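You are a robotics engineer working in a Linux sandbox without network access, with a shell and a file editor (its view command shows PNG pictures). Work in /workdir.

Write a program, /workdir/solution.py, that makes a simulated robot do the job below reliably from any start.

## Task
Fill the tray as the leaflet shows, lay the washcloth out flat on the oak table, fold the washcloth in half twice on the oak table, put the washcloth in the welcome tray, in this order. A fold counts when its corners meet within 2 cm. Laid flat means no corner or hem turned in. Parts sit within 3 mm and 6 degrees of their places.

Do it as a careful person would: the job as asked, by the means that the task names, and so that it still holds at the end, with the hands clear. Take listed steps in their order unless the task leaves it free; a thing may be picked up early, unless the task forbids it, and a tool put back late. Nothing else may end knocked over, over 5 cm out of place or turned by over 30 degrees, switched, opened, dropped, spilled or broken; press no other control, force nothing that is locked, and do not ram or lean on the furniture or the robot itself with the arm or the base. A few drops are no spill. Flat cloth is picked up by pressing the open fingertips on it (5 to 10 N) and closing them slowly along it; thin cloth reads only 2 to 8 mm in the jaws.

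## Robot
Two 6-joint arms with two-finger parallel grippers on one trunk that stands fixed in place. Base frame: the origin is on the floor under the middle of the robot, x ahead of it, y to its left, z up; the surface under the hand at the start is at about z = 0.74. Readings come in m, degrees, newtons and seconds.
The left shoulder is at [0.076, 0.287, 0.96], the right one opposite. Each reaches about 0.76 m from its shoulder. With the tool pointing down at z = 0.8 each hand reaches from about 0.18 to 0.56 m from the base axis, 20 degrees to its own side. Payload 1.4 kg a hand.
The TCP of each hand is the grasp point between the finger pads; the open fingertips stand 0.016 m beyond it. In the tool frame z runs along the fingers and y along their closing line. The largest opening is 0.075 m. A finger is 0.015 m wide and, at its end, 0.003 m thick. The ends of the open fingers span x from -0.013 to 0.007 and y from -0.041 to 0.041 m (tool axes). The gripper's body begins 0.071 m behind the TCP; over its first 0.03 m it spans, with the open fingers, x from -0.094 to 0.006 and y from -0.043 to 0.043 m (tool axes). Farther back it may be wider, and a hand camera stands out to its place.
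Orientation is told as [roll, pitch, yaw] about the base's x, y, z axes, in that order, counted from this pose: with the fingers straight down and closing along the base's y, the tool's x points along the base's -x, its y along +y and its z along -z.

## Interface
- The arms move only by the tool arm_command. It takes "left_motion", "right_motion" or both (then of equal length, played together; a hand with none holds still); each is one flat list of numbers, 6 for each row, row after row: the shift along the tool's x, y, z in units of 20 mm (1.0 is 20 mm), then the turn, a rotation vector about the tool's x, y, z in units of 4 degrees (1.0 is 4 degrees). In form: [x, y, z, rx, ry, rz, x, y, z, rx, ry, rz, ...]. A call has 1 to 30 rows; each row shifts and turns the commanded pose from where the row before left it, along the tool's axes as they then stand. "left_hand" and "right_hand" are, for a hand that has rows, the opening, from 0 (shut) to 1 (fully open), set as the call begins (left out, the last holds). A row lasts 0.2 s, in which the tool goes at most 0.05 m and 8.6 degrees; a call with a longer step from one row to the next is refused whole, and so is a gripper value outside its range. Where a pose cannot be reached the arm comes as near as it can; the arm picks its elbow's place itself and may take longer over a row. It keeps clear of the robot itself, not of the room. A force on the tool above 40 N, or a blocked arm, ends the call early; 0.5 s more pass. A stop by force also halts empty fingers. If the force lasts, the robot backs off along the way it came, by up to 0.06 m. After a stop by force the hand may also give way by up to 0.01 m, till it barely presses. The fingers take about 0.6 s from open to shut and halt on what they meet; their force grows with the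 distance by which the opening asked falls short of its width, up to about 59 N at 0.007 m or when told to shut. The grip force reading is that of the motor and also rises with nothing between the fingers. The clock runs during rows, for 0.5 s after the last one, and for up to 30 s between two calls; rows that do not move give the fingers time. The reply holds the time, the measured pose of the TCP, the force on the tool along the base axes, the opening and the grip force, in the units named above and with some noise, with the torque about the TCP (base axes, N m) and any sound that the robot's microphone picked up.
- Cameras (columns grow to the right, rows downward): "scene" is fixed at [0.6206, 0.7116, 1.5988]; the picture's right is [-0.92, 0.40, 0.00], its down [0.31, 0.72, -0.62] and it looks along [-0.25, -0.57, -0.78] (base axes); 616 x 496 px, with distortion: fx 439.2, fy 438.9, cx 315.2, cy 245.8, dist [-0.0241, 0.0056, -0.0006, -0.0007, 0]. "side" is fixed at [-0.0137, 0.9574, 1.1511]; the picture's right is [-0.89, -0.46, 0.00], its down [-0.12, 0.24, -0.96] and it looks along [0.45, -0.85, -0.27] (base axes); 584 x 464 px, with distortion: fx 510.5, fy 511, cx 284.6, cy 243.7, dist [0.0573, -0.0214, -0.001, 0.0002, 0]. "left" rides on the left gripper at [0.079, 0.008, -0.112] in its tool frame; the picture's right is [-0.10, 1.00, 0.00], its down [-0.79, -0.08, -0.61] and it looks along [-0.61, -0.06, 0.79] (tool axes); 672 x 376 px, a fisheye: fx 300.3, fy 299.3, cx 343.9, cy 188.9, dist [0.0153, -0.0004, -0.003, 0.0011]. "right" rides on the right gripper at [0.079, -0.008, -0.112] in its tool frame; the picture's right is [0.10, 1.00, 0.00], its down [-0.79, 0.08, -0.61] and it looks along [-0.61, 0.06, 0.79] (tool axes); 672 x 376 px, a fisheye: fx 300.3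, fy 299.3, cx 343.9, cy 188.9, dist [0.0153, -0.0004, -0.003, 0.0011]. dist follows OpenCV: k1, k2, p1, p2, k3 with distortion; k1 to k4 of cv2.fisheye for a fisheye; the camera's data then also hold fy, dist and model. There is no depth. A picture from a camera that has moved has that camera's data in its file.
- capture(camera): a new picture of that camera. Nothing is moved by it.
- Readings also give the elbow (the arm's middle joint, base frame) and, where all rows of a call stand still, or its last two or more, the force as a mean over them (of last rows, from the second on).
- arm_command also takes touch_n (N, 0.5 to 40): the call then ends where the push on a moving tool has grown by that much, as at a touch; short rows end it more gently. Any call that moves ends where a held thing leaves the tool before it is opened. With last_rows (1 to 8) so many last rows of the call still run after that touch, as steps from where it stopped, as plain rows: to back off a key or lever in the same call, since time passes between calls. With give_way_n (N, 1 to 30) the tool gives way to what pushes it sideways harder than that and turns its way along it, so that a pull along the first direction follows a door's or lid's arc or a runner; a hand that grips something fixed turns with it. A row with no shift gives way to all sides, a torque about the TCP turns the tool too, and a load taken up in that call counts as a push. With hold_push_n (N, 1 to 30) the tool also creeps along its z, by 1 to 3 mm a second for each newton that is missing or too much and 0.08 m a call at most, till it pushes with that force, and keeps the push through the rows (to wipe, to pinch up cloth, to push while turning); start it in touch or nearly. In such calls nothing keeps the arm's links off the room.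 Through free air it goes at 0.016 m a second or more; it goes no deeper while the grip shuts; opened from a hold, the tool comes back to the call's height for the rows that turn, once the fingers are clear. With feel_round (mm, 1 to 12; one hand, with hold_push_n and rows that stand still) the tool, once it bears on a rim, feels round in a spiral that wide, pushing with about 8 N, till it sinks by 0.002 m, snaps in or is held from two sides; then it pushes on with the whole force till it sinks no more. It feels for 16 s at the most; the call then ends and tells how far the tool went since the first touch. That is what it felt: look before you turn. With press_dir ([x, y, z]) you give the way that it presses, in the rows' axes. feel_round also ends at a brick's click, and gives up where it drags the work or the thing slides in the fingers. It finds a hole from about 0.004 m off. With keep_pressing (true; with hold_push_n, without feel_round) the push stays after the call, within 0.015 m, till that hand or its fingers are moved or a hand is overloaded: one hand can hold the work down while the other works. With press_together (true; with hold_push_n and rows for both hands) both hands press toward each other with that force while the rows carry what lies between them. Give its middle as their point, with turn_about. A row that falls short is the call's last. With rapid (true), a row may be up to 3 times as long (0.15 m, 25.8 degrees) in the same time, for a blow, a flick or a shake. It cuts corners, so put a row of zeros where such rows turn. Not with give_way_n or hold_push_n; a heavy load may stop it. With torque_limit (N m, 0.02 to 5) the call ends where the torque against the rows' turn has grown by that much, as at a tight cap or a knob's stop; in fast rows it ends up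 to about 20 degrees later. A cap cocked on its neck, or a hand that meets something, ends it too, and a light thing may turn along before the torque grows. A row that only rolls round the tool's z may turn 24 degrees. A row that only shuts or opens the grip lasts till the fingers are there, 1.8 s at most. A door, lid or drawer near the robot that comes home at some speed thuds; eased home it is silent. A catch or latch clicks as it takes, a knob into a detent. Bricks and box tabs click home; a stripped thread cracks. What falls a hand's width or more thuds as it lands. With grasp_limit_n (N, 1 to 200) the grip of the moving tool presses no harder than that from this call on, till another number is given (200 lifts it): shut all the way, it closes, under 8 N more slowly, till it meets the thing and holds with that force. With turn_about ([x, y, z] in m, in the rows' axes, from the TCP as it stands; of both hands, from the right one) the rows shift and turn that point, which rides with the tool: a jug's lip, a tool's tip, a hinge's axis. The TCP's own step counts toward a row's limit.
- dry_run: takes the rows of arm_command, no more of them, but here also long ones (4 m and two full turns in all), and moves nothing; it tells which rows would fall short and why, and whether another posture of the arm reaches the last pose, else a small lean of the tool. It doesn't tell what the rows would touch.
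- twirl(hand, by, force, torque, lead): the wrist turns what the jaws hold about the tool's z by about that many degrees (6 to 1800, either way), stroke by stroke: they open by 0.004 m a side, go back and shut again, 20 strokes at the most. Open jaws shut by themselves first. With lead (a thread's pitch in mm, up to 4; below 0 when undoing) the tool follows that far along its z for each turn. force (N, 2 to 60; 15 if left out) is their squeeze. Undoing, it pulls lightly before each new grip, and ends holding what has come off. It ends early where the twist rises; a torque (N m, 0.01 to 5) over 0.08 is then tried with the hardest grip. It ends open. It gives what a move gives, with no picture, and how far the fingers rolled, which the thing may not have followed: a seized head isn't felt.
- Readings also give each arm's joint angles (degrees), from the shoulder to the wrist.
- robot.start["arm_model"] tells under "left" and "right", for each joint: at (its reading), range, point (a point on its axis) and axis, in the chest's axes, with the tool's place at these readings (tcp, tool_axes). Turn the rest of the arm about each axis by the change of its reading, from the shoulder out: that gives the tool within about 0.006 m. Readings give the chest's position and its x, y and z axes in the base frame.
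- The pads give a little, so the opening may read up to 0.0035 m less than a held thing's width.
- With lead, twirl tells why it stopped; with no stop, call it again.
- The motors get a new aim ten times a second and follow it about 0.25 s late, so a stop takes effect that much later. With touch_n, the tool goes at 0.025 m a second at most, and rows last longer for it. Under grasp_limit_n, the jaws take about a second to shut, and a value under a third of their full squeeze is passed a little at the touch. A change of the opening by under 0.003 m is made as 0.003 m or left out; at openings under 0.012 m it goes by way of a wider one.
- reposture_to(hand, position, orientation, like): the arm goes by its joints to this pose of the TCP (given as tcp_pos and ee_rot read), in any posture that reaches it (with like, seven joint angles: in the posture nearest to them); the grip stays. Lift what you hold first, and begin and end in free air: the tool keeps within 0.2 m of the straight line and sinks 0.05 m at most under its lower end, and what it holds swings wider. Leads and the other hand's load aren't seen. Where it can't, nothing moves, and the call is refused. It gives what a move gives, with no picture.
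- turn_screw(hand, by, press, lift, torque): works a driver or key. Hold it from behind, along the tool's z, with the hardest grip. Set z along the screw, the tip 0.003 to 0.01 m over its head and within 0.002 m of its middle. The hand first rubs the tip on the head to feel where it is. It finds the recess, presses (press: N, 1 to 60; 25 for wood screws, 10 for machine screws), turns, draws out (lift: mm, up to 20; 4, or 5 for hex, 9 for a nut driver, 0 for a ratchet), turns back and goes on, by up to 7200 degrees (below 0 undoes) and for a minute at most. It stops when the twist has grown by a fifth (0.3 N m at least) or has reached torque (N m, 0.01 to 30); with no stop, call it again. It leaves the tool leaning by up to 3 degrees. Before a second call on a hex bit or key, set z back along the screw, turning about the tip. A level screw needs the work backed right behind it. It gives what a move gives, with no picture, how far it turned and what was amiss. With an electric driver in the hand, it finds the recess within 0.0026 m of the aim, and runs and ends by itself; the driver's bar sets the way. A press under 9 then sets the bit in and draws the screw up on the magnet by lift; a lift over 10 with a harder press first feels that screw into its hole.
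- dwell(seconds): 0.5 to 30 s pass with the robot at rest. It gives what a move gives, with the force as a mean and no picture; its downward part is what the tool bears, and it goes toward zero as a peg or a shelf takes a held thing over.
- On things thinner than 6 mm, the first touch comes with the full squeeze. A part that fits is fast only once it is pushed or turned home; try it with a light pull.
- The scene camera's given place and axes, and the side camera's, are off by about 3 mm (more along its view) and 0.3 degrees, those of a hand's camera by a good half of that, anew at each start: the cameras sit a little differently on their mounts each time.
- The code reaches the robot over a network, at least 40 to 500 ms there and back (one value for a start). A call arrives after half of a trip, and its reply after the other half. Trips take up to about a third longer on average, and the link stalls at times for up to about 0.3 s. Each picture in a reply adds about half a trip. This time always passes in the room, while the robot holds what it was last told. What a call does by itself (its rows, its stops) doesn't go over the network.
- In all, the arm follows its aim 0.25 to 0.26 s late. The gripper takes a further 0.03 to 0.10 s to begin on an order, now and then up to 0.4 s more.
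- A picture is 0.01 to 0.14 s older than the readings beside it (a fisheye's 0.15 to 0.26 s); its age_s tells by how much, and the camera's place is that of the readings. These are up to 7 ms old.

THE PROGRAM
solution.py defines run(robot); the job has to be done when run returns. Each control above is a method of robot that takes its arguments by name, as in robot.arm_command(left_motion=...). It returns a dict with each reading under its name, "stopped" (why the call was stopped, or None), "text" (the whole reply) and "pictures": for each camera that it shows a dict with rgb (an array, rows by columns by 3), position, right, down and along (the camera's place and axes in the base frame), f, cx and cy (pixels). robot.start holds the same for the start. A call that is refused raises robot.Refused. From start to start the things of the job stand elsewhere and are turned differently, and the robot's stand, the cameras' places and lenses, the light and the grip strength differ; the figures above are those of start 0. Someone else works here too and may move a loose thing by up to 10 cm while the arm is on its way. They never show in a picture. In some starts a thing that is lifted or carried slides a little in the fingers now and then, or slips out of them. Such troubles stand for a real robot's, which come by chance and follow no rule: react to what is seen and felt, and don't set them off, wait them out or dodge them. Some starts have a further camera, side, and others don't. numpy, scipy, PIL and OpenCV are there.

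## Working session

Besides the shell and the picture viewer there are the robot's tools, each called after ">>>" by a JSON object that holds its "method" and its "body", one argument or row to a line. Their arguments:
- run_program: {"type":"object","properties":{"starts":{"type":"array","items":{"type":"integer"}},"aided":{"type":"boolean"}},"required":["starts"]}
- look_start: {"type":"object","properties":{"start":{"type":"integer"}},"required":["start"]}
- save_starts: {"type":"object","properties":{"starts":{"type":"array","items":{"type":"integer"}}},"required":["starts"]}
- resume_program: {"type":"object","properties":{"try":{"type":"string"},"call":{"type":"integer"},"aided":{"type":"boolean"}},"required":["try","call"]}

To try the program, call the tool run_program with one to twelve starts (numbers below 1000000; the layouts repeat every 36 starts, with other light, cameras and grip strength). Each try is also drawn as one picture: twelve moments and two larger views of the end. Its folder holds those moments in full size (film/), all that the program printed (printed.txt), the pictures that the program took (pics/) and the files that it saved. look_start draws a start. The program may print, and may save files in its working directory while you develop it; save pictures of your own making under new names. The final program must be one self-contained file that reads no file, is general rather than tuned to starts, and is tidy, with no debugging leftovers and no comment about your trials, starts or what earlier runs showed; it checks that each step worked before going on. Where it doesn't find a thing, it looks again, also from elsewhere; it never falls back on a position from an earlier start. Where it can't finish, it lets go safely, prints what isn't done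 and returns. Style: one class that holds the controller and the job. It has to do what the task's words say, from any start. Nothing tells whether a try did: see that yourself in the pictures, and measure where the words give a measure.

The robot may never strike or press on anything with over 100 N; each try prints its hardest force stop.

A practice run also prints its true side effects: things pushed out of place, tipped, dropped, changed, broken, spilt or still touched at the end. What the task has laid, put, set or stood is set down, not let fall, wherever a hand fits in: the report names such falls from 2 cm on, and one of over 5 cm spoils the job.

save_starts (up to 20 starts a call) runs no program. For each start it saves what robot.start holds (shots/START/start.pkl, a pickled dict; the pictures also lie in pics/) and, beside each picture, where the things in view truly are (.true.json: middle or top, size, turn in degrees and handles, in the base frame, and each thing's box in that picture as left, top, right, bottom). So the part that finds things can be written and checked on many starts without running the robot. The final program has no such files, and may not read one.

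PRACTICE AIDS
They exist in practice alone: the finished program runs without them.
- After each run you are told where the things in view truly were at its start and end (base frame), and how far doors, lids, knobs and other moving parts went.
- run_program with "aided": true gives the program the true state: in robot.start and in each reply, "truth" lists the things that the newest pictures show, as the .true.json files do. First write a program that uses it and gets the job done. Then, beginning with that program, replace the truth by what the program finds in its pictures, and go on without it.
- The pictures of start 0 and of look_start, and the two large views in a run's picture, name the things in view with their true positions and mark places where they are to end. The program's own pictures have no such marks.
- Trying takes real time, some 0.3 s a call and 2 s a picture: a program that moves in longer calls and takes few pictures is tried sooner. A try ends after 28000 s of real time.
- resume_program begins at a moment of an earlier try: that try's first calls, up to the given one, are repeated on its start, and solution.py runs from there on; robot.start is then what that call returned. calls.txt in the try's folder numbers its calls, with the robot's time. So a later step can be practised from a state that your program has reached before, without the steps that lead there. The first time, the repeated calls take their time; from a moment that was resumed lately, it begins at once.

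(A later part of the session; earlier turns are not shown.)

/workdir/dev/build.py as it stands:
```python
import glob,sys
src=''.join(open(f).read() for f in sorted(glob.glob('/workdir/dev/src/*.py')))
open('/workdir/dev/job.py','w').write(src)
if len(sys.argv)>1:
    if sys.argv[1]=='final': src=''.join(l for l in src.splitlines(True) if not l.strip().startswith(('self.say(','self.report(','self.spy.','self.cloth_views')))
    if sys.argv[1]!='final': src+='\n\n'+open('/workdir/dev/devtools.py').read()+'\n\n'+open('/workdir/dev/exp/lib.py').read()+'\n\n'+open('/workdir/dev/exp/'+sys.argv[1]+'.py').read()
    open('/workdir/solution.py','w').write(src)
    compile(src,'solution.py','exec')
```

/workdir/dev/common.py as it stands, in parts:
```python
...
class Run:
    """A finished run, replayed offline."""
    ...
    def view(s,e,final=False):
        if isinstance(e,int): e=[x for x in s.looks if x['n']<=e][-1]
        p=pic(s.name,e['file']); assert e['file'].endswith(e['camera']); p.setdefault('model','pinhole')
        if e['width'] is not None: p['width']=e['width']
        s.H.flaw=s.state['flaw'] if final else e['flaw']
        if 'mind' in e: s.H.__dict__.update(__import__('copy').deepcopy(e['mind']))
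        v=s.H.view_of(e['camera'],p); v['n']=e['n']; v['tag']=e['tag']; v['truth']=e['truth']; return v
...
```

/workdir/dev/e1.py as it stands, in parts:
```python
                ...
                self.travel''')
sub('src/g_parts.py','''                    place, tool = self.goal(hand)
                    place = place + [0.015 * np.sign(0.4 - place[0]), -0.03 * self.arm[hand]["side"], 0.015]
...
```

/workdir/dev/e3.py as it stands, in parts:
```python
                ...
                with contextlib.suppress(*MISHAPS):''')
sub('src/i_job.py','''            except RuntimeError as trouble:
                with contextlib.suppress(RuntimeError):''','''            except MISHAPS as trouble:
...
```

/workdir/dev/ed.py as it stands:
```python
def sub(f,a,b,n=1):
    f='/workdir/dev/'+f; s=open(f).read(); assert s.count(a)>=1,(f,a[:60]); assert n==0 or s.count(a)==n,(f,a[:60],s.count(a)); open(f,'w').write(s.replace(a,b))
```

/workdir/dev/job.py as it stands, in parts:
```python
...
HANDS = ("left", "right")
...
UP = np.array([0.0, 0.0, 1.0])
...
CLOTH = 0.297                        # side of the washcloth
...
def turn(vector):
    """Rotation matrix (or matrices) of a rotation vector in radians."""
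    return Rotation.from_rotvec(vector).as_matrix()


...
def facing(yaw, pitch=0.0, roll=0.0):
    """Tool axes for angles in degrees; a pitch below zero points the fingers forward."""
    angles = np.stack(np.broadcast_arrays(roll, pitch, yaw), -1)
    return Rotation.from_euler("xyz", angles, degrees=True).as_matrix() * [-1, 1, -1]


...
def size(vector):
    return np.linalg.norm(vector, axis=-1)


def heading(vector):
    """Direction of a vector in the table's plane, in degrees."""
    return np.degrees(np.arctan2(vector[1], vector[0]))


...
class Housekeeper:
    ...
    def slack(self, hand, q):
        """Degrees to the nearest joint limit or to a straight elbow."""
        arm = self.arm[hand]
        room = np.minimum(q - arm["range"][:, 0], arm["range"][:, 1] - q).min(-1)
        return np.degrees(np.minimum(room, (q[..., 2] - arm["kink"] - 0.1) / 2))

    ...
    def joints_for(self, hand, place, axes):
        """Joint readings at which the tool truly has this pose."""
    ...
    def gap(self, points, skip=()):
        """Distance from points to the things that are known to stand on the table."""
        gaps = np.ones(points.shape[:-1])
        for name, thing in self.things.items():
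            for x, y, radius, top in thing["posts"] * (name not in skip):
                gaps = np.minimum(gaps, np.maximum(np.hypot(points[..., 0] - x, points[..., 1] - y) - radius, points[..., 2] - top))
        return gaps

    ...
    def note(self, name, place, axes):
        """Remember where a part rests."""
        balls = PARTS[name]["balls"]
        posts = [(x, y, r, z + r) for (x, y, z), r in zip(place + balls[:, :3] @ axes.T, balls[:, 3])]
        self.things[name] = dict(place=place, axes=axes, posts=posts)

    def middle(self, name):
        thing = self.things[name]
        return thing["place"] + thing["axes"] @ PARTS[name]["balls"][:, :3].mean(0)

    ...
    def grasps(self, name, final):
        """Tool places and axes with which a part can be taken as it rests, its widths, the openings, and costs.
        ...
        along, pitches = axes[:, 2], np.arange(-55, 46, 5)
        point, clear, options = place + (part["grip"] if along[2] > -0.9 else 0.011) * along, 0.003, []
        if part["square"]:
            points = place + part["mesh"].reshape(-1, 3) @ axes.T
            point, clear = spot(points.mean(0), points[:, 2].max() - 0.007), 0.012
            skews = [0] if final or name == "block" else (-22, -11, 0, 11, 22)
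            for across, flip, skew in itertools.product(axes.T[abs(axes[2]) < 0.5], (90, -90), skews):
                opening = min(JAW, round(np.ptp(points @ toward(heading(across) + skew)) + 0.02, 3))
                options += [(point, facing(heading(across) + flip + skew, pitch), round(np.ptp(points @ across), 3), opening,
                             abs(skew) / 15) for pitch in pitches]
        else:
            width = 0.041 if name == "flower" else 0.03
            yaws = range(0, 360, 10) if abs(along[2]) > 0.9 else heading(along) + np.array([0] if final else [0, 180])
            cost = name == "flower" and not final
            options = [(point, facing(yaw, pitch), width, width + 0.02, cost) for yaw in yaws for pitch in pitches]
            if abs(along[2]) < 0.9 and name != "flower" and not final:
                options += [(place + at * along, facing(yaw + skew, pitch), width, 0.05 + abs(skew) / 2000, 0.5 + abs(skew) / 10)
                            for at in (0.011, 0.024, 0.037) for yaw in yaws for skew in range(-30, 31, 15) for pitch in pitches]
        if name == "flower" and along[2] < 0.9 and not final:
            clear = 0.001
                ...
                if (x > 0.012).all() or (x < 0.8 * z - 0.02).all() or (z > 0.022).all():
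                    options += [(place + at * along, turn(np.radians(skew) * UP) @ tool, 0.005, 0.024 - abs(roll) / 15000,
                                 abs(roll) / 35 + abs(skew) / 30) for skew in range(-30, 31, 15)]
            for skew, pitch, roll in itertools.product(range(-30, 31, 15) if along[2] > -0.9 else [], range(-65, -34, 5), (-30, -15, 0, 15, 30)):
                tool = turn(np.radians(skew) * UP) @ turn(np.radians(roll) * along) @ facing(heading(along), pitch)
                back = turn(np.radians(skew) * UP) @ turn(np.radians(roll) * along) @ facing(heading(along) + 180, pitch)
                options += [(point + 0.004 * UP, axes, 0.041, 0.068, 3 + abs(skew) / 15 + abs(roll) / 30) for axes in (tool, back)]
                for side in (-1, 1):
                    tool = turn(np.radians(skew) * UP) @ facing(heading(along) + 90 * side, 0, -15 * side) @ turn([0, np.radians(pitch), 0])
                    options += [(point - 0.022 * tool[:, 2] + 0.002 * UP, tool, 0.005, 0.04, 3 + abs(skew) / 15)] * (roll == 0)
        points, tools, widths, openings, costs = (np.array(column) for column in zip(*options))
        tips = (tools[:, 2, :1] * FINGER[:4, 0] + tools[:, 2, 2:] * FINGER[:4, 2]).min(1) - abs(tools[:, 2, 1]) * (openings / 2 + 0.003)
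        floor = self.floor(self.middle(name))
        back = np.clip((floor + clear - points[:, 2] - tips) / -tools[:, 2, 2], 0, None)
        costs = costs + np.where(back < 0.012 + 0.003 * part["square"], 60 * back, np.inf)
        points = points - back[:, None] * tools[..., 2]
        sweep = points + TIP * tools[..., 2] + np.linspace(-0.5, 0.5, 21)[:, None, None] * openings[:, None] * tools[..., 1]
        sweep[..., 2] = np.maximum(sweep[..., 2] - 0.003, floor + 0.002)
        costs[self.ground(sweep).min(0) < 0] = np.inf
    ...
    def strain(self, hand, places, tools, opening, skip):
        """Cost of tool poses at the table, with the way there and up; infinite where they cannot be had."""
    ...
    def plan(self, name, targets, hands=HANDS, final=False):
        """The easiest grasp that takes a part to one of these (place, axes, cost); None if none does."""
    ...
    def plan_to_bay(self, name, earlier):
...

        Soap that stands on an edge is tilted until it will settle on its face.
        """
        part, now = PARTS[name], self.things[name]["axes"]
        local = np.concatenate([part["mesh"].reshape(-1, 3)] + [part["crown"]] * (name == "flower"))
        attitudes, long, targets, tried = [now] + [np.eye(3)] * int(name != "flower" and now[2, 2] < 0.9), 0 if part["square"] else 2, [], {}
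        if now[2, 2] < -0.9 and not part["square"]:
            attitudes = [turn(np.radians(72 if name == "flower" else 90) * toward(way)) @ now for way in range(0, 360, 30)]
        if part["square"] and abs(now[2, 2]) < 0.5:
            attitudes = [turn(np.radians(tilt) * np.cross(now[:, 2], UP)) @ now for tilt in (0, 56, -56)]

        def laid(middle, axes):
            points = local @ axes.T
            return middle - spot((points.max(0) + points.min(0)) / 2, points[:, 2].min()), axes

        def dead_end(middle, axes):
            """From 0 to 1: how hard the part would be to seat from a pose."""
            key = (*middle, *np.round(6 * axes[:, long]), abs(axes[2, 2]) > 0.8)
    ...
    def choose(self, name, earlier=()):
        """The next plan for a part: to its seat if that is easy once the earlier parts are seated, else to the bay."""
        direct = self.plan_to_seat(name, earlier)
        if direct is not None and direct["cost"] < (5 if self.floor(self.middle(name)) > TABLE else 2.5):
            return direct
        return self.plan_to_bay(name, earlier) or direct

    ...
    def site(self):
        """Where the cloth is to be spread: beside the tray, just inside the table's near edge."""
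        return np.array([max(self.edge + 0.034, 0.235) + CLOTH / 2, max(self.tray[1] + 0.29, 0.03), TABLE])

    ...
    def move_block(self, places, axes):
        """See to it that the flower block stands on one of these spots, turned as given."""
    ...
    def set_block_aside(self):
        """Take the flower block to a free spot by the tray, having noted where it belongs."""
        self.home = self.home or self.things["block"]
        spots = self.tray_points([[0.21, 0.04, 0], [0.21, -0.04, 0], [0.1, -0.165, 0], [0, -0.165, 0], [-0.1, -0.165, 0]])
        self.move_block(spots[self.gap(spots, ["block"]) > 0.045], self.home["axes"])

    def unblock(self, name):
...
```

```bash
cd /workdir/dev; cat src/e_reach.py; cat src/f_find.py; ls ../runs/048_start35; tail -40 ../runs/048_start35/notes.txt | cut -c1-220
```

```text
    def eased(self, hand, place, axes, width=0.02, skip=("arm",)):
        """The least tilt of these tool axes with which a hand is comfortable at a place."""
        tilts = np.array([lean * toward(way) for lean in range(0, 76, 5) for way in range(0, 360, 30)])
        options = turn(np.radians(tilts)) @ axes
        q = self.joints_for(hand, np.asarray(place, float), options)
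        room = self.room(hand, q, width, skip, low=True)
        cost = size(tilts) + 4 * np.clip(10 - self.slack(hand, q), 0, None) + 15 * ramp(room, 0.015, 0.005) + 1000 * (room < 0.005)
        return options[cost.argmin()]

    def bearing(self, hand, q, force):
        """Joint aims with which the tool, held up at these readings, pushes with this force."""
        tips = [place + TIP * axes[..., 2] for place, axes, *_ in (self.chain(hand, q), self.chain(hand, q + 1e-4 * np.eye(6)))]
        return q + (tips[1] - tips[0]) @ force / 1e-4 / STIFFNESS

    # ------------------------------------------------------------------ finding the parts

    def likeness(self, view, name):
        """Per pixel, from 0 to 1: how much it has the colour of a thing."""
        if view.get("sought") != name:
            red, blue, bright = np.moveaxis(self.tints(view), -1, 0)
            off_wood = red + blue
            if name == "yellow flask":
                like = ramp(-off_wood, 0.12, 0.3) * ramp(red, 0.05, 0.15)
            elif name == "pink flask":
                like = ramp(off_wood, 0.18, 0.38) * ramp(red - blue, 0, 0.15) * ramp(blue, -0.25, -0.1)
            elif name == "blue flask":
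                like = ramp(blue - red, 0.25, 0.45) * ramp(off_wood, 0.35, 0.25) * ramp(bright, -0.1, -0.4)
            elif name == "soap":
                like = ramp(-off_wood, 0.07, 0.18) * ramp(red, 0.08, 0)
            elif name == "flower":
                like = ramp(-off_wood, 0.15, 0.35) * ramp(red, -0.05, -0.2)
            elif name == "cloth":
                like = ramp(off_wood, 0.3, 0.5) * ramp(blue - red, 0.05, 0.2) * ramp(blue, 0.25, 0.4)
            elif name == "vase":
                around = cv2.morphologyEx(bright, cv2.MORPH_CLOSE, np.ones((91, 91), np.uint8))
                like = ramp(around - bright, 0.35, 0.7) * ramp(red, 0.25, 0.15) * ramp(abs(off_wood), 0.3, 0.2) * ramp(blue - red, 0.55, 0.4)
            else:
                like = ramp(abs(off_wood), 0.25, 0.15) * ramp(abs(red), 0.3, 0.2)
            view.update(sought=name, likeness=np.float32(like))
        return view["likeness"]

    def pinholes(self, view):
        """Per pixel, from 0 to 1: how much it is a small dark hole in a lighter face."""
        bright = np.ascontiguousarray(self.tints(view)[..., 2])
        lines = [np.ones((1, 15)), np.ones((15, 1)), np.eye(11), np.eye(11)[::-1]]
        around = np.min([cv2.morphologyEx(bright, cv2.MORPH_CLOSE, np.uint8(line)) for line in lines], 0)
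        return cv2.dilate(np.float32(ramp(around - bright, 0.15, 0.6)), np.ones((5, 5), np.uint8))

    def mark(self, view, name, place, axes, reach):
        """A part's mark: its point, the shift in pixels at which a picture shows it, and how it stands out (-inf if out of sight)."""
        height, radius, tint = PARTS[name]["mark"]
        point = place + height * axes[:, 2]
        sight = unit(view["place"] - point)
        if sight @ axes[:, 2] < 0.15 or not self.in_sight(view, point[None])[0]:
            return point, np.zeros(2), -np.inf
        circle = radius * toward(np.arange(12) * 30.0)[:, :2] @ np.linalg.svd([sight if name == "flower" else axes[:, 2]])[2][1:]
        marks = np.linspace(-reach, reach, 2 * int(min(2 * reach, 16)) + 1)
        shifts = np.stack(np.meshgrid(marks, marks), -1).reshape(-1, 1, 2)
        inner, outer = (self.sample(self.tints(view), self.project(view, point + ring) + shifts)
                        for ring in (np.concatenate([0.2 * circle[::3], 0.6 * circle]), 1.5 * circle))
        depth = np.partition(outer[..., tint], 2, axis=1)[:, 2] - inner[..., tint].mean(1)
        if name == "flower":
            depth *= 2 * ramp(np.median(inner[..., 2], 1) - outer[..., 2].max(1), -0.7, -0.45)
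        weight = np.clip(depth - 0.6 * depth.max(), 1e-9, None) * (size(shifts[:, 0] - shifts[depth.argmax()]) < 5)
        return point, weight @ shifts[:, 0] / weight.sum(), depth.max()

    def outline(self, view, name, place, axes):
        """Where a part's tinted surface ends in a picture: points, outward normals and lengths; and its facets."""
        part = PARTS[name]
        points = place + part["mesh"] @ axes.T
        pixels = self.project(view, points)
        after, beside = np.roll(points, -1, 1), np.roll(pixels, -1, 1)
        one, two = beside[1:] - pixels[:-1], pixels[1:] - beside[:-1]
        area = (one[..., 1] * two[..., 0] - one[..., 0] * two[..., 1]) / 2
        shown = np.int8((area > 0) & part["tinted"][:, None])
        rings, sides = np.diff(np.pad(shown, ((1, 1), (0, 0))), axis=0), np.roll(shown, 1, 1) - shown
        middles = np.concatenate([((points + after) / 2)[rings != 0], ((points[:-1] + points[1:]) / 2)[sides != 0]])
        along = np.concatenate([((beside - pixels) * rings[..., None])[rings != 0],
                                ((pixels[1:] - pixels[:-1]) * sides[..., None])[sides != 0]])
        facets = ((points[:-1] + after[1:]) / 2)[shown > 0]
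        lengths, areas = size(along), area[shown > 0]
        if part["crown"] is not None and (view["place"] - place) @ axes[:, 2] > part["crown"][0, 2]:
            cover = np.zeros(view["free"].shape, np.float32)
            cv2.fillConvexPoly(cover, cv2.convexHull(np.int32(self.project(view, place + part["crown"] @ axes.T))), 1)
            lengths = lengths * (1 - self.sample(cover, self.project(view, middles)))
            areas = areas * (1 - self.sample(cover, self.project(view, facets)))
        return middles, unit(along[:, ::-1] * [-1, 1]), lengths * self.in_sight(view, middles), facets, areas * self.in_sight(view, facets)

    def in_sight(self, view, points):
        """Which points are in a picture's free pixels and neither behind the tray nor inside the seated vase."""
        rays = view["place"] - points
        rise = (TABLE + TRAY_TOP - points[:, 2:]) / np.maximum(rays[:, 2:], 1e-3)
        local = self.tray_local(points + rise * rays)
        over_tray = (abs(local[:, :2]) < TRAY_HALF).all(1) & ~(abs(local[:, :2] - (BAY[0], 0)) < BAY[1:]).all(1)
        hidden = over_tray & (rise[:, 0] > 0)
        if "vase" in self.seated:
            within = points - self.seat("vase")[0]
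            hidden |= (size(within[:, :2]) < 0.012) & (within[:, 2] < VASE_HEIGHT - 0.0005)
        return self.clear(view, self.project(view, points)) & ~hidden

    def steps(self, view, name, pixels, normals, reach):
        """How far along the normals a part's edge lies from these pixels, and how clear it is."""
        if "smooth" not in view:
            view["smooth"] = cv2.GaussianBlur(view["rgb"].astype(np.float32), (0, 0), 0.7)
        offsets = np.linspace(-reach, reach, 25)
        half = max(0.75, reach / 6)
        inner, outer = (pixels + (offsets + shift)[:, None, None] * normals for shift in (-half, half))
        colours = [self.sample(view["smooth"], side) for side in (inner, outer)]
        response = size(colours[0] - colours[1]) / (size(colours[0] + colours[1]).mean(0) / 2 + 20)
        mix = PARTS[name]["mix"]
        if mix is not None:
            fall = (self.sample(self.tints(view), inner) - self.sample(self.tints(view), outer)) @ np.float32(mix)
            response = np.sqrt(response * np.clip(fall, 0, None))
            if reach > 3:
                response *= 0.2 + 0.8 * self.sample(self.likeness(view, name), inner - 1.5 * normals)
        return self.peaks(response, offsets)

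    def evidence(self, view, name, place, axes, reach):
        """Points of a part's outline and mark, directions in the picture, how far off they show, their sizes and clearness."""
        points, normals, lengths = self.outline(view, name, place, axes)[:3]
        miss = strength = np.zeros(len(points))
        if lengths.sum() > 10:
            miss, strength = self.steps(view, name, self.project(view, points), normals, reach)
        rows = [(points, normals, miss, np.minimum(lengths, 8), ramp(strength, 0.02, 0.08))]
        if PARTS[name]["mark"]:
            point, shift, depth = self.mark(view, name, place, axes, reach)
            if np.isfinite(depth):
                rows.append(([point] * 2, np.eye(2), shift, np.full(2, 6 / size(point - view["place"])), np.full(2, ramp(depth, 0.2, MARKED))))
        return [np.concatenate(column) for column in zip(*rows)]

    def fit_part(self, views, name, place, axes, leeway, reaches=(10, 6, 4, 2.5, 2)):
        """The pose near a guess at which a part's outline matches the pictures, and how well it does (0 to 1).

        leeway holds, as columns, the shifts and turns by which the guess may be off.
        """
        pivot = PARTS[name]["balls"][:, :3].mean(0)
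        middle, first, moved = place + axes @ pivot, axes, np.zeros(leeway.shape[1])
        if not views:
            return place, axes, 0.0
        for reach in reaches:
            rows = []
            for view in views:
                points, normals, miss, lengths, clear = self.evidence(view, name, place, axes, reach)
                shifts = leeway[:3].T[:, None] + np.cross(leeway[3:].T[:, None], points - place - axes @ pivot)
                effect = ((self.project(view, points + 0.01 * shifts) - self.project(view, points)) * normals).sum(-1).T / 0.01
                rows.append((effect, miss, lengths, lengths * clear))
            effect, miss, lengths, weight = (np.concatenate(column) for column in zip(*rows))
            trust = weight
            for _ in range(4):
                change = np.linalg.solve(effect.T @ (effect * trust[:, None] / 8) + np.eye(len(moved)), effect.T @ (trust * miss / 8) - moved)
                rest = miss - effect @ change
                trust = weight / (1 + (3 * rest / reach) ** 2)
            moved += change
            axes = turn(leeway[3:] @ moved) @ first
            place = middle + leeway[:3] @ moved - axes @ pivot
        return place, axes, float(weight @ ramp(abs(rest), 1.6, 0.8) / max(lengths.sum(), 40) * self.resemblance(views, name, place, axes))

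    def resemblance(self, views, name, place, axes):
        """How far the face of a part at a pose looks as it should; the vase mirrors what is round it, so its bore counts too."""
        alike, whole = self.coverage(views, name, place, axes) + (18, 30)
        bores = [self.mark(view, name, place, axes, 2)[2] for view in views if name == "vase"]
        return max(ramp(alike / whole, 0.1, 0.6), 0.7 * ramp(max(bores, default=0), 0.2, 1.4 * MARKED))

    def coverage(self, views, name, place, axes):
        """How many of the pixels that a part would cover have its colour, and how many it would cover."""
        counts = np.zeros(2)
        for view in views:
            facets, areas = self.outline(view, name, place, axes)[3:]
            if len(facets):
                counts += areas @ self.sample(self.likeness(view, name), self.project(view, facets)), areas.sum()
        return counts

    @staticmethod
    def resting(name, axes, shift=0.01, settle=0.0):
        """The leeway of a part that rests on a level face; settle lets it sink, rise and lean."""
        spins = PARTS[name]["square"] or abs(axes[2, 2]) < 0.9
        return np.diag([shift, shift, 0.0007 + settle, 0.005 + 15 * settle, 0.005 + 15 * settle, 0.3 * spins + 1e-6])

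    def floor(self, xy):
        """Height of the table, the tray's top or the bay's floor at a spot."""
        local = self.tray_local(spot(xy, TABLE))
        if (abs(local[:2] - (BAY[0], 0)) < BAY[1:]).all():
            return TABLE + BAY_FLOOR
        return TABLE + TRAY_TOP * (abs(local[:2]) < TRAY_HALF).all()

    @staticmethod
    def attitudes(name, fallen):
        """The axes with which a part may rest."""
        upright = [turn(np.radians(yaw) * UP) for yaw in (range(0, 90 if name == "block" else 180, 22) if PARTS[name]["square"] else [0])]
        if name == "soap":
            return upright + [axes @ turn([np.pi / 2, 0, 0]) for axes in upright * fallen]
        lean = turn([0, np.radians(75 if name == "flower" else 90), 0])
        lies = name == "flower" or fallen and name != "block"
        upright += [turn([np.pi, 0, 0])] * (fallen and name == "flower")
        return upright + [turn(np.radians(yaw) * UP) @ lean for yaw in range(0, 360 * lies, 15 if name == "flower" else 30)]

    def candidates(self, views, name, count=3):
        """Spots on the table at which the pictures agree in showing the colour of a part."""
        cell = 0.005
        heights = {"vase": (0.022, 0.036), "flower": (0.012,), "soap": (0.016,), "block": (0.028,)}.get(name, (0.012, 0.053))
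        grid = self.level_grid((0.15, -0.6), (0.82, 0.42), TABLE, cell)
        votes, seen = np.zeros((2, len(heights)) + grid.shape[:2])
        for view, (k, height) in itertools.product(views, enumerate(heights)):
            pixels = self.project(view, grid + height * UP)
            like = self.pinholes(view) if name == "block" else self.likeness(view, name)
            weight = self.clear(view, pixels) * np.minimum(1, 0.35 / size(grid - view["place"])) ** 2
            found = self.sample(cv2.GaussianBlur(like, (0, 0), 1.5), pixels)
            if name != "block":
                found = ndimage.gaussian_filter(found, 0.8) - ndimage.uniform_filter(found, 17)
            votes[k] += weight * found
            seen[k] += weight
        score = (votes / (seen + 0.15)).mean(0)
        if name == "block":
            score *= (abs(self.tray_local(grid)[..., :2]) > TRAY_HALF).any(-1)
        score *= grid[..., 0] < self.backdrop
        for other in self.things.keys() & {"soap"} - {name}:
            score *= size((grid - self.middle(other))[..., :2]) > 0.03
        spots = []
        for _ in range(count):
            best = grid.reshape(-1, 3)[score.argmax()]
            if score.max() > 0.04:
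                spots.append(best)
            score[size(grid - best) < 0.04] = 0
        return spots

    def open_end(self, views, place, axes):
        """The vase's pose, turned over if the pictures show its bore at the other end, and whether they show the bore."""
        poses = [(place, axes), (place + VASE_HEIGHT * axes[:, 2], axes * [1, -1, -1])]
        depths = [max(self.mark(view, "vase", *pose, 6)[2] for view in views) for pose in poses]
        if max(depths) > MARKED:
            return *poses[np.argmax(depths)], True
        return *poses[int(np.isfinite(depths[0]))], False

    def head_end(self, views, place, axes):
        """The flower's pose, turned end for end if it then accounts for more of the green in the pictures."""
        middle, swing = place + 0.0335 * axes[:, 2], turn(np.pi * (UP if abs(axes[2, 2]) < 0.9 else axes[:, 0]))
        other, leeway = swing @ axes, self.resting("flower", axes)
        poses = [(place, axes)] + [self.fit_part(views, "flower", middle + swing @ (place - middle) + shift * spot(other[:, 2], 0), other, leeway)[:2]
                                   for shift in (-0.015, 0, 0.015)]
        gains = np.array([self.coverage(views, "flower", *pose) @ (2, -1) for pose in poses])
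        return poses[gains.argmax() if gains.max() > gains[0] + 20 else 0]

    def find(self, views, name, fallen=False, clues=()):
        """The best pose of a part in these pictures, at a clue or elsewhere, with its match; None if nothing is like it."""
        part, found = PARTS[name], []
        pivot = part["balls"][:, :3].mean(0)
        for guess in self.candidates(views, name, 6 if name in ("vase", "block") else 3) + [spot(clue, TABLE) for clue in clues]:
            showing = [view for view in views if self.in_sight(view, guess + np.array([[0, 0, 0.03]]))[0]]
            showing = sorted(showing, key=lambda view: size(view["place"] - guess))[:4]
            trials = []
            for axes in self.attitudes(name, fallen) * bool(showing):
                mesh = part["mesh"] @ axes.T
                tinted = mesh[:-1][part["tinted"]].mean((0, 1))
                place = spot(guess - tinted, self.floor(guess) - mesh[..., 2].min())
                trials.append(self.fit_part(showing[:2], name, place, axes, self.resting(name, axes), (14, 8, 4)))
            for place, axes, _ in sorted(trials, key=lambda trial: -trial[2])[:3] * 4:
                spin = turn(self.dice.normal(0, 0.25) * UP)
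                place, axes = place + axes @ pivot - spin @ axes @ pivot + spot(self.dice.normal(0, 0.008, 2), 0), spin @ axes
                trials.append(self.fit_part(showing[:2], name, place, axes, self.resting(name, axes), (14, 8, 4)))
            for place, axes, _ in sorted(trials, key=lambda trial: -trial[2])[:3]:
                place, axes, _ = self.fit_part(showing, name, place, axes, self.resting(name, axes), (6, 4, 2.5, 2))
                if name == "flower":
                    place, axes = self.head_end(showing, place, axes)
                matches = [self.fit_part([view], name, place, axes, self.resting(name, axes) / 5, (4, 2.5, 2))[2] for view in showing]
                match = np.mean(sorted(matches)[-3:])
                if name == "block":
                    match *= 0.3 + 0.7 * ramp(max(self.mark(view, name, place, axes, 4)[2] for view in showing), 0.2, MARKED)
                if name == "vase":
                    place, axes, sure = self.open_end(showing, place, axes)
                    match *= 1 if sure else 0.6 if fallen else 0.3
                found.append((place, axes, match * (0.85 if name == "soap" and abs(axes[2, 2]) < 0.9 else 1)))
        return max(found, key=lambda trial: trial[2], default=None)
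calls.txt
film
film.png
log.pkl
notes.txt
pics
printed.txt
solution.py
[162 t=280]    crept -9.318 None [0. 0. 0. 0.]
[164 t=281] insert vase 0 at [  2.0083   0.4395 -16.6666] 0.1258 0.3406
[164 t=281] left -0.0006193
[172 t=294]   track block True [-3.7  1.3  0. ] err [-4.2  1.4 -1.1]
[175 t=306]   track block True [ 5.4 -3.9  0. ] err [ 1.2 -2.5 -1.1]
[175 t=306] block [ 62.8046 271.9139  -1.0645] -0.311
[175 t=306] TROUBLE the flower block is not where it should be
[179 t=316] uncover flower 0.2234
[179 t=316] search flower
[184 t=329] rake flower left 0.4249 [0.7472 0.0987 0.7719] [-0.0277 -0.0643  0.    ]
[190 t=354]   track block True [-2.6 -8.7  0. ] err [ 1.7 -3.3 -1.1]
[195 t=369] uncover flower 0.2172
[195 t=369] search flower
[200 t=384] rake flower left 0.4044 [0.7334 0.0635 0.7705] [0.0235 0.0659 0.    ]
[205 t=406]   track block True [ 5.2 -2.5  0. ] err [ 6.8 -5.8 -1.1]
[210 t=420] uncover flower 0.2255
[210 t=420] search flower
[215 t=434] rake flower left 0.4017 [0.7617 0.0864 0.7663] [-0.033   0.0617  0.    ]
[221 t=461]   track block False [0. 0. 0.] err [ 21.5 -42.   -1.1]
[221 t=461] search block
[247 t=556] uncover flower 0.2459
[247 t=556] search flower
[270 t=654] rake flower left 0.3779 [0.7435 0.078  0.7672] [0.0013 0.07   0.    ]
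[275 t=674]   track block False [0. 0. 0.] err [  1.5 -14.9   0.7]
[275 t=674] search block
[291 t=720] uncover flower 0.2464
[291 t=720] search flower
[296 t=736] rake flower left 0.4188 [0.7475 0.1037 0.7678] [-0.0016  0.07    0.    ]
[302 t=759]   track block False [0. 0. 0.] err [ -4.7 -52.9   0.7]
[302 t=759] search block
[345 t=912] uncover flower 0.2588
[345 t=912] search flower
[349 t=921] rake flower left 0.4409 [0.7667 0.181  0.7712] [-0.0179 -0.0677  0.    ]
[354 t=936]   track block False [0. 0. 0.] err [19.5 53.   2.9]
[354 t=936] search block
[362 t=954] uncover flower 0.2727
[362 t=954] search flower
[366 t=964] rake flower left 0.4307 [0.7607 0.1494 0.766 ] [-0.0176 -0.0677  0.    ]
[371 t=981]   track block False [0. 0. 0.] err [10.8 18.3  2.3]
[371 t=981] search block
```

```bash
cd /workdir/dev; python3 build.py; cat > t160.py <<'E'
from common import *
import job as jb, time
from job import *
R=Run('048_start35'); H=R.H
e=[x for x in R.looks if x['n']<=184][-1]; v=R.view(e)
print(H.tray,H.backdrop,{k:t['place'] for k,t in H.things.items()},H.seated)
print(H.things['flower']['axes'][:,2],H.things['block']['axes'][:,0])
print({h:(H.arm[h]['base'],H.arm[h]['upper']) for h in HANDS})
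H.now=dict(H.now)
# farthest feasible fingertip place at height h along the heading to the flower
rng=np.random.default_rng(0)
hand='left'
for name,pt in (('block',H.things['block']['place']+[0,0,.021]),('head',H.things['flower']['place']+.063*H.things['flower']['axes'][:,2]),('stem',H.things['flower']['place']+.035*H.things['flower']['axes'][:,2])):
    out=heading(pt-H.arm[hand]['base'])
    n=60000
    yaw=out+rng.uniform(-40,40,n); pit=rng.uniform(-85,-20,n); rol=rng.uniform(-180,180,n)
    tools=facing(yaw,pit)@turn(np.radians(rol)[:,None]*UP)
    q=H.joints_for(hand,np.broadcast_to(pt,(n,3)),tools)
    sl=H.slack(hand,q)
    ok=sl>2.5
    print(name,pt,size((pt-H.arm[hand]['base'])[:2]),'out',out,'reach ok',ok.sum())
    if ok.any():
        print('  pitch',pit[ok].min(),pit[ok].max(),'yaw',(yaw-out)[ok].min(),(yaw-out)[ok].max(),'roll',rol[ok].min(),rol[ok].max())
        for w in (0.0,0.03,0.064):
            room=H.room(hand,q[ok],w,['arm','flower','block'],True)
            g=room>0.001
            print('  w',w,g.sum(), (pit[ok][g].min(),pit[ok][g].max(),rol[ok][g].min(),rol[ok][g].max()) if g.any() else '')
E
python3 t160.py; grep -n "def slack" -A14 src/b_arm.py;  grep -n "def joints_for" -A16 src/b_arm.py; grep -n "def solve" -A32 src/b_arm.py
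```

```text
[ 0.435 -0.226 -0.009] 0.7800000000000002 {'block': array([0.708, 0.084, 0.739]), 'soap': array([ 0.392, -0.271,  0.746]), 'yellow flask': array([ 0.558, -0.157,  0.746]), 'pink flask': array([ 0.557, -0.204,  0.746]), 'blue flask': array([ 0.557, -0.251,  0.746]), 'vase': array([ 0.557, -0.297,  0.746])} ['yellow flask', 'pink flask', 'blue flask', 'vase']
70:    def slack(self, hand, q):
71-        """Degrees to the nearest joint limit or to a straight elbow."""
72-        arm = self.arm[hand]
73-        room = np.minimum(q - arm["range"][:, 0], arm["range"][:, 1] - q).min(-1)
74-        return np.degrees(np.minimum(room, (q[..., 2] - arm["kink"] - 0.1) / 2))
75-
76-    def within_range(self, hand, q):
77-        low, high = self.arm[hand]["range"].T
78-        return np.clip(q, np.maximum(low + 0.005, np.where(np.arange(6) == 2, self.arm[hand]["kink"] + 0.11, -9)), high - 0.005)
79-
80-    def give(self, hand, q, flaw):
81-        """How far each joint truly stands from its reading."""
82-        place, axes, (shoulder, elbow, end, wrist), (out, back) = self.chain(hand, q)
83-        grip = place + axes @ [-0.035, 0, -0.1]
84-        masses = [(1.47, (shoulder + elbow) / 2), (0.98, (elbow + end) / 2), (0.87, (end + 3 * wrist) / 4), (0.75, grip)]
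101:    def joints_for(self, hand, place, axes):
102-        """Joint readings at which the tool truly has this pose."""
103-        flaw = self.flaw[hand]
104-        base, tilt = self.arm[hand]["base"], turn([flaw[15], flaw[16], 0])
105-        axes = tilt.T @ axes @ turn(flaw[20:23]).T
106-        q = self.solve(hand, (place - base - flaw[12:15]) @ tilt + base - axes @ flaw[17:20], axes)
107-        readings = q - self.give(hand, q - flaw[:6], flaw)
108-        straight = q[..., 2] < self.arm[hand]["kink"] + 0.02
109-        readings[..., 2] = np.where(straight, self.arm[hand]["kink"], readings[..., 2])
110-        return readings
111-
112-    def joints(self, hand):
113-        return self.solve(hand, *self.reading(hand))
114-
115-    def pose(self, hand):
116-        """True pose of the tool now."""
117-        return self.true_pose(hand, self.joints(hand))
50:    def solve(self, hand, place, axes):
51-        """Joint angles for tool poses; the elbow is left straight where a pose is too far."""
52-        arm = self.arm[hand]
53-        reach = place + axes @ arm["wrist"] - arm["base"]
54-        swing = np.arctan2(reach[..., 1], reach[..., 0])
55-        out, across = toward(np.degrees(swing)), toward(np.degrees(swing) + 90)
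56-        along = axes[..., 2]
57-        slope = np.arctan2((along * out).sum(-1), along[..., 2]) % (2 * np.pi)
58-        r = size(reach[..., :2]) - arm["lead"] - arm["link"] * np.sin(slope)
59-        z = reach[..., 2] - arm["link"] * np.cos(slope)
60-        upper, fore = arm["upper"], arm["fore"]
61-        bend = np.arccos(np.clip((r * r + z * z - upper ** 2 - fore ** 2) / (2 * upper * fore), -1, 1))
62-        lift = np.arctan2(r, z) - np.arctan2(fore * np.sin(bend), upper + fore * np.cos(bend))
63-        ahead = np.sin(slope)[..., None] * UP - np.cos(slope)[..., None] * out
64-        lean = np.arcsin(np.clip((along * across).sum(-1), -1, 1))
65-        roll = np.arctan2((axes[..., 1] * ahead).sum(-1), -(axes[..., 0] * ahead).sum(-1))
66-        side = arm["side"]
67-        return np.stack([side * swing, lift, bend + arm["kink"], slope - lift - bend - arm["kink"],
68-                         np.pi / 2 - side * lean, side * roll], -1)
69-
70-    def slack(self, hand, q):
71-        """Degrees to the nearest joint limit or to a straight elbow."""
72-        arm = self.arm[hand]
73-        room = np.minimum(q - arm["range"][:, 0], arm["range"][:, 1] - q).min(-1)
74-        return np.degrees(np.minimum(room, (q[..., 2] - arm["kink"] - 0.1) / 2))
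75-
76-    def within_range(self, hand, q):
77-        low, high = self.arm[hand]["range"].T
78-        return np.clip(q, np.maximum(low + 0.005, np.where(np.arange(6) == 2, self.arm[hand]["kink"] + 0.11, -9)), high - 0.005)
79-
80-    def give(self, hand, q, flaw):
81-        """How far each joint truly stands from its reading."""
82-        place, axes, (shoulder, elbow, end, wrist), (out, back) = self.chain(hand, q)Traceback (most recent call last):
  File "/workdir/dev/t160.py", line 7, in <module>
    print(H.things['flower']['axes'][:,2],H.things['block']['axes'][:,0])
          ~~~~~~~~^^^^^^^^^^
KeyError: 'flower'
```

```bash
cd /workdir/dev; sed -i 's/x\[.n.\]<=184/x["n"]<=176/' t160.py; python3 t160.py
```

```text
[ 0.435 -0.226 -0.009] 0.7800000000000002 {'flower': array([0.755, 0.042, 0.743]), 'block': array([0.703, 0.088, 0.739]), 'soap': array([ 0.392, -0.271,  0.746]), 'yellow flask': array([ 0.558, -0.157,  0.746]), 'pink flask': array([ 0.557, -0.204,  0.746]), 'blue flask': array([ 0.557, -0.251,  0.746]), 'vase': array([ 0.557, -0.297,  0.746])} ['yellow flask', 'pink flask', 'blue flask', 'vase']
[0.053 0.965 0.258] [ 0.079  0.997 -0.   ]
{'left': (array([0.06, 0.3 , 0.96]), np.float64(0.2639821395473564)), 'right': (array([ 0.06, -0.3 ,  0.96]), np.float64(0.26403976973175824))}
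block [0.703 0.088 0.76 ] 0.6770612007220183 out -18.244747910015843 reach ok 20217
  pitch -84.99977303961018 -34.736691413263195 yaw -39.99364891056307 39.95184367504662 roll -137.2395913601042 146.3117875352596
  w 0.0 7699 (np.float64(-75.81574599332737), np.float64(-34.736691413263195), np.float64(-132.84318322599003), np.float64(144.37497428782018))
  w 0.03 663 (np.float64(-58.309091944588744), np.float64(-46.58040182646459), np.float64(-43.731653195215074), np.float64(43.46257238566841))
  w 0.064 121 (np.float64(-52.53169134470047), np.float64(-48.4448709247606), np.float64(-18.31373057825249), np.float64(19.155081333720915))
head [0.758 0.103 0.759] 0.7253499977108256 out -15.75857981497652 reach ok 6321
  pitch -84.99575826713627 -53.7401478244383 yaw -37.69258023128497 37.46189412496831 roll -117.72356900169252 123.3854471211954
  w 0.0 1330 (np.float64(-75.34358712739767), np.float64(-53.7401478244383), np.float64(-112.50651533099028), np.float64(115.56608024820429))
  w 0.03 0 
  w 0.064 0 
stem [0.757 0.076 0.752] 0.7317378718748491 out -17.82596183104994 reach ok 3592
  pitch -84.99192039420203 -57.90371316118375 yaw -30.935475803561513 31.146869431963793 roll -113.15738314983464 120.88147056330678
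  w 0.0 296 (np.float64(-70.8084396061746), np.float64(-58.72828594332779), np.float64(-100.02465739266219), np.float64(104.06330543821838))
  w 0.03 0 
  w 0.064 0 
```

```bash
cd /workdir/dev; cat > t161.py <<'E'
from common import *
import job as jb, time
from job import *
R=Run('048_start35'); H=R.H
e=[x for x in R.looks if x["n"]<=176][-1]; v=R.view(e)
H.blind=[]
blk=H.things['block']
def feas(name,final=False):
    places,tools,widths,openings,costs=H.grasps(name,final)
    for hand in HANDS:
        c=costs+H.strain(hand,places,tools,openings,[name])
        ok=np.isfinite(c); print(name,hand,len(c),ok.sum())
        for k in np.argsort(c)[:min(5,ok.sum())]:
            print('   ',c[k].round(2),places[k],widths[k],openings[k],'pitch',np.degrees(np.arccos(-tools[k][2,2])).round(),'yaw',heading(tools[k][:,2]).round(),'y',tools[k][:,1])
feas('block'); feas('flower')
del H.things['block']
print('no block'); feas('flower')
H.backdrop=1; print('no backdrop'); feas('flower')
# widest scan for the petal pinch
hand='left'; rng=np.random.default_rng(0); n=200000
f=H.things['flower']; ax=f['axes'][:,2]; head=f['place']+.064*ax
out=heading(head-H.arm[hand]['base'])
yaw=out+rng.uniform(-40,40,n); pit=rng.uniform(-80,-35,n); rol=rng.uniform(-90,90,n)
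tools=facing(yaw,pit)@turn(np.radians(rol)[:,None]*UP)
for backoff in (0.015,0.022,0.028):
  for up in (0,0.004,0.008):
    pts=head-backoff*tools[:,:,2]+up*UP
    q=H.joints_for(hand,pts,tools); ok=H.slack(hand,q)>2.5
    for w in (0.03,):
        g=np.flatnonzero(ok)[H.room(hand,q[ok],w,['arm','flower'],True)>0.001]
        mis=np.degrees(np.arccos(abs(tools[g,:,1]@ax)))
        print(backoff,up,w,len(g),'least misalignment',mis.min().round() if len(g) else None, (pit[g[mis.argmin()]].round(),(yaw-out)[g[mis.argmin()]].round(),rol[g[mis.argmin()]].round()) if len(g) else '')
H.things['block']=blk
for skew in (0,-5,-10,-15,-20,-25):
  for pitch in range(-60,-40,2):
    for dz,backoff in ((0.021,0),(0.023,0.006),(0.025,0.01)):
      tool=facing(heading(blk['axes'][:,1]*np.sign(blk['axes'][0,1]))+skew,pitch)[None]
      p=(blk['place']+dz*UP-backoff*tool[0,:,2])[None]
      c=H.strain('left',p,tool,np.array([0.07]),['block'])
      if np.isfinite(c[0]): print('block',skew,pitch,backoff,c.round(2),end=' | ')
E
python3 t161.py
```

```text
block left 84 1
    2.82 [0.699 0.088 0.763] 0.044 0.064 pitch 50.0 yaw -5.0 y [0.079 0.997 0.   ]
block right 84 0
flower left 2177 0
flower right 2177 0
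no block
flower left 2177 0
flower right 2177 0
no backdrop
flower left 2177 0
flower right 2177 0
0.015 0 0.03 20779 least misalignment 34.0 (np.float64(-60.0), np.float64(3.0), np.float64(40.0))
0.015 0.004 0.03 24604 least misalignment 31.0 (np.float64(-60.0), np.float64(1.0), np.float64(34.0))
0.015 0.008 0.03 28531 least misalignment 26.0 (np.float64(-61.0), np.float64(4.0), np.float64(31.0))
0.022 0 0.03 27783 least misalignment 25.0 (np.float64(-59.0), np.float64(3.0), np.float64(28.0))
0.022 0.004 0.03 32103 least misalignment 19.0 (np.float64(-59.0), np.float64(5.0), np.float64(23.0))
0.022 0.008 0.03 36138 least misalignment 15.0 (np.float64(-59.0), np.float64(5.0), np.float64(15.0))
0.028 0 0.03 34487 least misalignment 14.0 (np.float64(-57.0), np.float64(6.0), np.float64(14.0))
0.028 0.004 0.03 39253 least misalignment 9.0 (np.float64(-59.0), np.float64(11.0), np.float64(13.0))
0.028 0.008 0.03 43377 least misalignment 6.0 (np.float64(-60.0), np.float64(15.0), np.float64(16.0))
block 0 -54 0.01 [2.21] | block 0 -52 0.006 [2.03] | block 0 -52 0.01 [1.29] | block 0 -50 0.006 [1.73] | block 0 -50 0.01 [1.21] | block -5 -54 0.01 [2.16] | block -5 -52 0.006 [1.87] | block -5 -52 0.01 [1.17] | block -5 -50 0 [2.71] | block -5 -50 0.006 [1.35] | block -5 -50 0.01 [0.94] | block -5 -48 0.01 [1.58] | block -10 -54 0.01 [2.14] | block -10 -52 0.006 [1.8] | block -10 -52 0.01 [1.12] | block -10 -50 0 [2.42] | block -10 -50 0.006 [1.18] | block -10 -50 0.01 [0.82] | block -10 -48 0.006 [1.78] | block -10 -48 0.01 [1.25] | block -15 -54 0.01 [2.13] | block -15 -52 0.006 [1.78] | block -15 -52 0.01 [1.11] | block -15 -50 0 [2.34] | block -15 -50 0.006 [1.14] | block -15 -50 0.01 [0.79] | block -15 -48 0.006 [1.65] | block -15 -48 0.01 [1.18] | block -20 -54 0.01 [2.14] | block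 -20 -52 0.006 [1.81] | block -20 -52 0.01 [1.13] | block -20 -50 0 [2.45] | block -20 -50 0.006 [1.2] | block -20 -50 0.01 [0.84] | block -20 -48 0.01 [1.29] | block -25 -54 0.01 [2.18] | block -25 -52 0.006 [1.9] | block -25 -52 0.01 [1.19] | block -25 -50 0 [2.81] | block -25 -50 0.006 [1.4] | block -25 -50 0.01 [0.98] | block -25 -48 0.01 [1.7] | 
```

```bash
cd /workdir/dev; cp -r src src_ctx20; cat exp/all.py; cat ed.py; grep -n "def site" -B2 -A8 src/*.py; grep -n "def uncover" -A26 src/h_cloth.py; grep -n "def attempt" -B2 -A14 src/*.py; sed -n 1,60p exp/lib.py; for d in ../runs/07[0-6]_*; do grep -h -c "rake " $d/notes.txt | sed "s|^|$(basename $d) |"; done | awk '$2>0' | tr '\n' ';'
```

```text
PASSIVE = True


def experiment(H):
    H.work()
def sub(f,a,b,n=1):
    f='/workdir/dev/'+f; s=open(f).read(); assert s.count(a)>=1,(f,a[:60]); assert n==0 or s.count(a)==n,(f,a[:60],s.count(a)); open(f,'w').write(s.replace(a,b))
src/h_cloth.py-134-
src/h_cloth.py-135-    @property
src/h_cloth.py:136:    def site(self):
src/h_cloth.py-137-        """Where the cloth is to be spread: beside the tray, just inside the table's near edge."""
src/h_cloth.py-138-        return np.array([max(self.edge + 0.034, 0.235) + CLOTH / 2, max(self.tray[1] + 0.29, 0.03), TABLE])
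src/h_cloth.py-139-
src/h_cloth.py-140-    # ------------------------------------------------------------------ handling the cloth
src/h_cloth.py-141-
src/h_cloth.py-142-    def pinches(self, hand, point, across, opening, skews=(0,)):
src/h_cloth.py-143-        """Ways to pinch at a spot with the jaws closing about along a heading, the best first."""
src/h_cloth.py-144-        side, skew, pitch = (np.ravel(axis) for axis in np.meshgrid((90, -90), skews, np.arange(-45, 41, 5)))
372:    def uncover(self, name):
373-        """Draw the cloth off a part that was last seen at its edge, or aside if a part is nowhere to be seen."""
374-        if self.clues or name in self.things and self.tray_local(self.middle(name))[1] < TRAY_HALF[1]:
375-            return
376-        outline = self.see_cloth(self.patch(self.site, 0.17))
377-        if name in self.things:
378-            gaps = self.gap(outline, self.things.keys() - {name})
379-            self.say("uncover", name, gaps.min())
380-            if gaps.min() < 0.006:
381-                self.nudge(outline, 0.07 * unit(spot(outline.mean(0) - self.middle(name), 0)), abs(gaps - 0.028))
382-        else:
383-            shift = spot(self.site + [0, 0.06 * np.sign(self.site[1] - outline[:, 1].mean()), 0] - outline.mean(0), 0)
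384-            self.say("uncover", name, shift)
385-            self.nudge(outline, shift, -outline @ shift)
386-
387-    def tumble(self, outline):
388-        """Lift the cloth by a corner, so that it hangs open, and lay it down with its lowest corner on the right.
389-
390-        Where layers lie on each other, a narrow pinch well inside a square corner takes the top one alone.
391-        The loose corners of a folded cloth are at its far left.
392-        """
393-        folded, tips = self.layers(outline, 0.04), self.tips(outline)
394-        layered = folded or 0.4 < enclosed(outline) / CLOTH ** 2 < 0.55
395-        ranks = [-tip["point"][:2].sum() if folded else abs(tip["angle"] - 90) / 300 if layered else tip["point"][1] for tip in tips]
396-        inset, *pinch = (0.052, 0.006, self.dice.uniform(0.034, 0.046)) if layered or self.doubled else (0.022, 0.002, 0.06)
397-        for k in np.argsort(ranks + self.dice.uniform(0, 0.05, len(tips))):
398-            point = tips[k]["point"] + inset * toward(tips[k]["inward"])
src/b_arm.py-127-
src/b_arm.py-128-    @contextlib.contextmanager
src/b_arm.py:129:    def attempt(self, remedy):
src/b_arm.py-130-        """A piece of work after whose failure the remedy is applied, so that it can be tried again."""
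src/b_arm.py-131-        try:
src/b_arm.py-132-            yield
src/b_arm.py-133-        except MISHAPS as trouble:
src/b_arm.py-134-            self.say("TROUBLE", trouble)
src/b_arm.py-135-            for _ in range(2):
src/b_arm.py-136-                with contextlib.suppress(*MISHAPS):
src/b_arm.py-137-                    return remedy()
src/b_arm.py-138-
src/b_arm.py-139-    @contextlib.contextmanager
src/b_arm.py-140-    def at_work(self, hands):
src/b_arm.py-141-        """A while in which these hands stay where they are, and neither make way nor go to look."""
src/b_arm.py-142-        self.busy = set(hands)
src/b_arm.py-143-        try:
def spread_of(H):
    C = H.corners()[:, :2]
    return (np.sort(size(C[:, None] - C)[np.triu_indices(4, 1)]) * 1000).round().astype(int)
075_start388 3;075_start409 1;
```

```bash
cd /workdir/dev; python3 - <<'E'
from ed import sub
sub('src/g_parts.py','''                options += [(point, facing(heading(across) + flip + skew, pitch), round(np.ptp(points @ across), 3), opening,
                             abs(skew) / 15) for pitch in pitches]
''','''                options += [(point, facing(heading(across) + flip + skew, pitch), round(np.ptp(points @ across), 3), opening,
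                             abs(skew) / 15) for pitch in pitches]
            options += [(point - 0.009 * tool[:, 2], tool, width, opening, 2) for _, tool, width, opening, _ in options if name == "block"]
''')
sub('src/g_parts.py','''                    tool = turn(np.radians(skew) * UP) @ facing(heading(along) + 90 * side, 0, -15 * side) @ turn([0, np.radians(pitch), 0])
                    options += [(point - 0.022 * tool[:, 2] + 0.002 * UP, tool, 0.005, 0.04, 3 + abs(skew) / 15)] * (roll == 0)
''','''                    tool = turn(np.radians(skew) * UP) @ facing(heading(along) + 90 * side, pitch) @ turn(np.radians(roll) * UP)
                    askew = np.degrees(np.arccos(min(abs(tool[:, 1] @ along), 1)))
                    options += [(point - short * tool[:, 2] + 0.004 * UP, tool, 0.005, 0.03, cost + askew / 15)
                                for short, cost in ((0.021, 3), (0.026, 4)) if askew < 30]
''')
sub('src/g_parts.py','''        if part["square"] and abs(now[2, 2]) < 0.5:
            attitudes = [turn(np.radians(tilt)''','''        if name == "flower" and abs(now[2, 2]) < 0.9 and self.middle(name)[0] > self.tray[0] + 0.25:
            attitudes = [now @ turn(np.radians(roll) * UP) for roll in (0, 40, -40)]
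        if part["square"] and abs(now[2, 2]) < 0.5:
            attitudes = [turn(np.radians(tilt)''')
sub('src/i_job.py','''        self.move_block(spots[self.gap(spots, ["block"]) > 0.045], self.home["axes"])
''','''        if self.home["place"][0] - self.site[0] > CLOTH / 2 + 0.1:
            spots = np.r_[spots, [self.home["place"] + [-0.01, 0.15, 0]]]
        self.move_block(spots[self.gap(spots, ["block"]) > 0.045], self.home["axes"])
''')
E
python3 build.py; cat > t162.py <<'E'
from common import *
import job as jb, time
from job import *
R=Run('048_start35'); H=R.H
e=[x for x in R.looks if x["n"]<=176][-1]; v=R.view(e)
H.blind=[]; H.edge=H.edge or 0.235
print('site',H.site)
blk=H.things['block']
def feas(name,final=False):
    places,tools,widths,openings,costs=H.grasps(name,final)
    for hand in HANDS:
        c=costs+H.strain(hand,places,tools,openings,[name])
        ok=np.isfinite(c); print(name,hand,len(c),ok.sum())
        for k in np.argsort(c)[:min(5,ok.sum())]:
            print('   ',c[k].round(2),places[k],widths[k],openings[k],'pitch',np.degrees(np.arccos(-tools[k][2,2])).round(),'yaw',heading(tools[k][:,2]).round(),'y',tools[k][:,1])
feas('block')
p=H.plan('block',[(blk['place']+[-.01,.15,0],blk['axes'],0)]); print(p and (p['cost'],p['hand']))
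H.note('block',blk['place']+[-.01,.15,0],blk['axes'])
p=H.plan('block',[(blk['place'],blk['axes'],0)]); print('back',p and (p['cost'],p['hand']))
feas('flower')
t=time.time(); p=H.choose('flower'); print(p and (p['cost'],p['hand'],p['place'],p['axes'][:,2],p['then']),time.time()-t)
f=H.things['flower']
for dx,dy,yaw in [(0,0,0),(.005,0,0),(.01,0,0),(0,0,10),(0,0,-10),(0,-.02,0),(-.01,0,25),(-.01,0,-25)]:
    H.note('flower',f['place']+[dx,dy,0],turn(np.radians(yaw)*UP)@f['axes'])
    places,tools,widths,openings,costs=H.grasps('flower',False)
    c=costs+H.strain('left',places,tools,openings,['flower']); print(dx,dy,yaw,np.isfinite(c).sum(),c.min())
E
python3 t162.py
```

```text
site [0.415 0.064 0.74 ]
block left 168 2
    2.82 [0.699 0.088 0.763] 0.044 0.064 pitch 50.0 yaw -5.0 y [0.079 0.997 0.   ]
    3.87 [0.696 0.089 0.766] 0.044 0.064 pitch 50.0 yaw -5.0 y [0.079 0.997 0.   ]
block right 168 0
(np.float64(3.9127535563149336), 'left')
back (np.float64(3.91275355631484), 'left')
flower left 2451 0
flower right 2451 0
None 2.7976157665252686
0 0 0 0 inf
0.005 0 0 0 inf
0.01 0 0 0 inf
0 0 10 2 8.127888920245413
0 0 -10 0 inf
0 -0.02 0 0 inf
-0.01 0 25 12 6.6881289371890125
-0.01 0 -25 0 inf
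```

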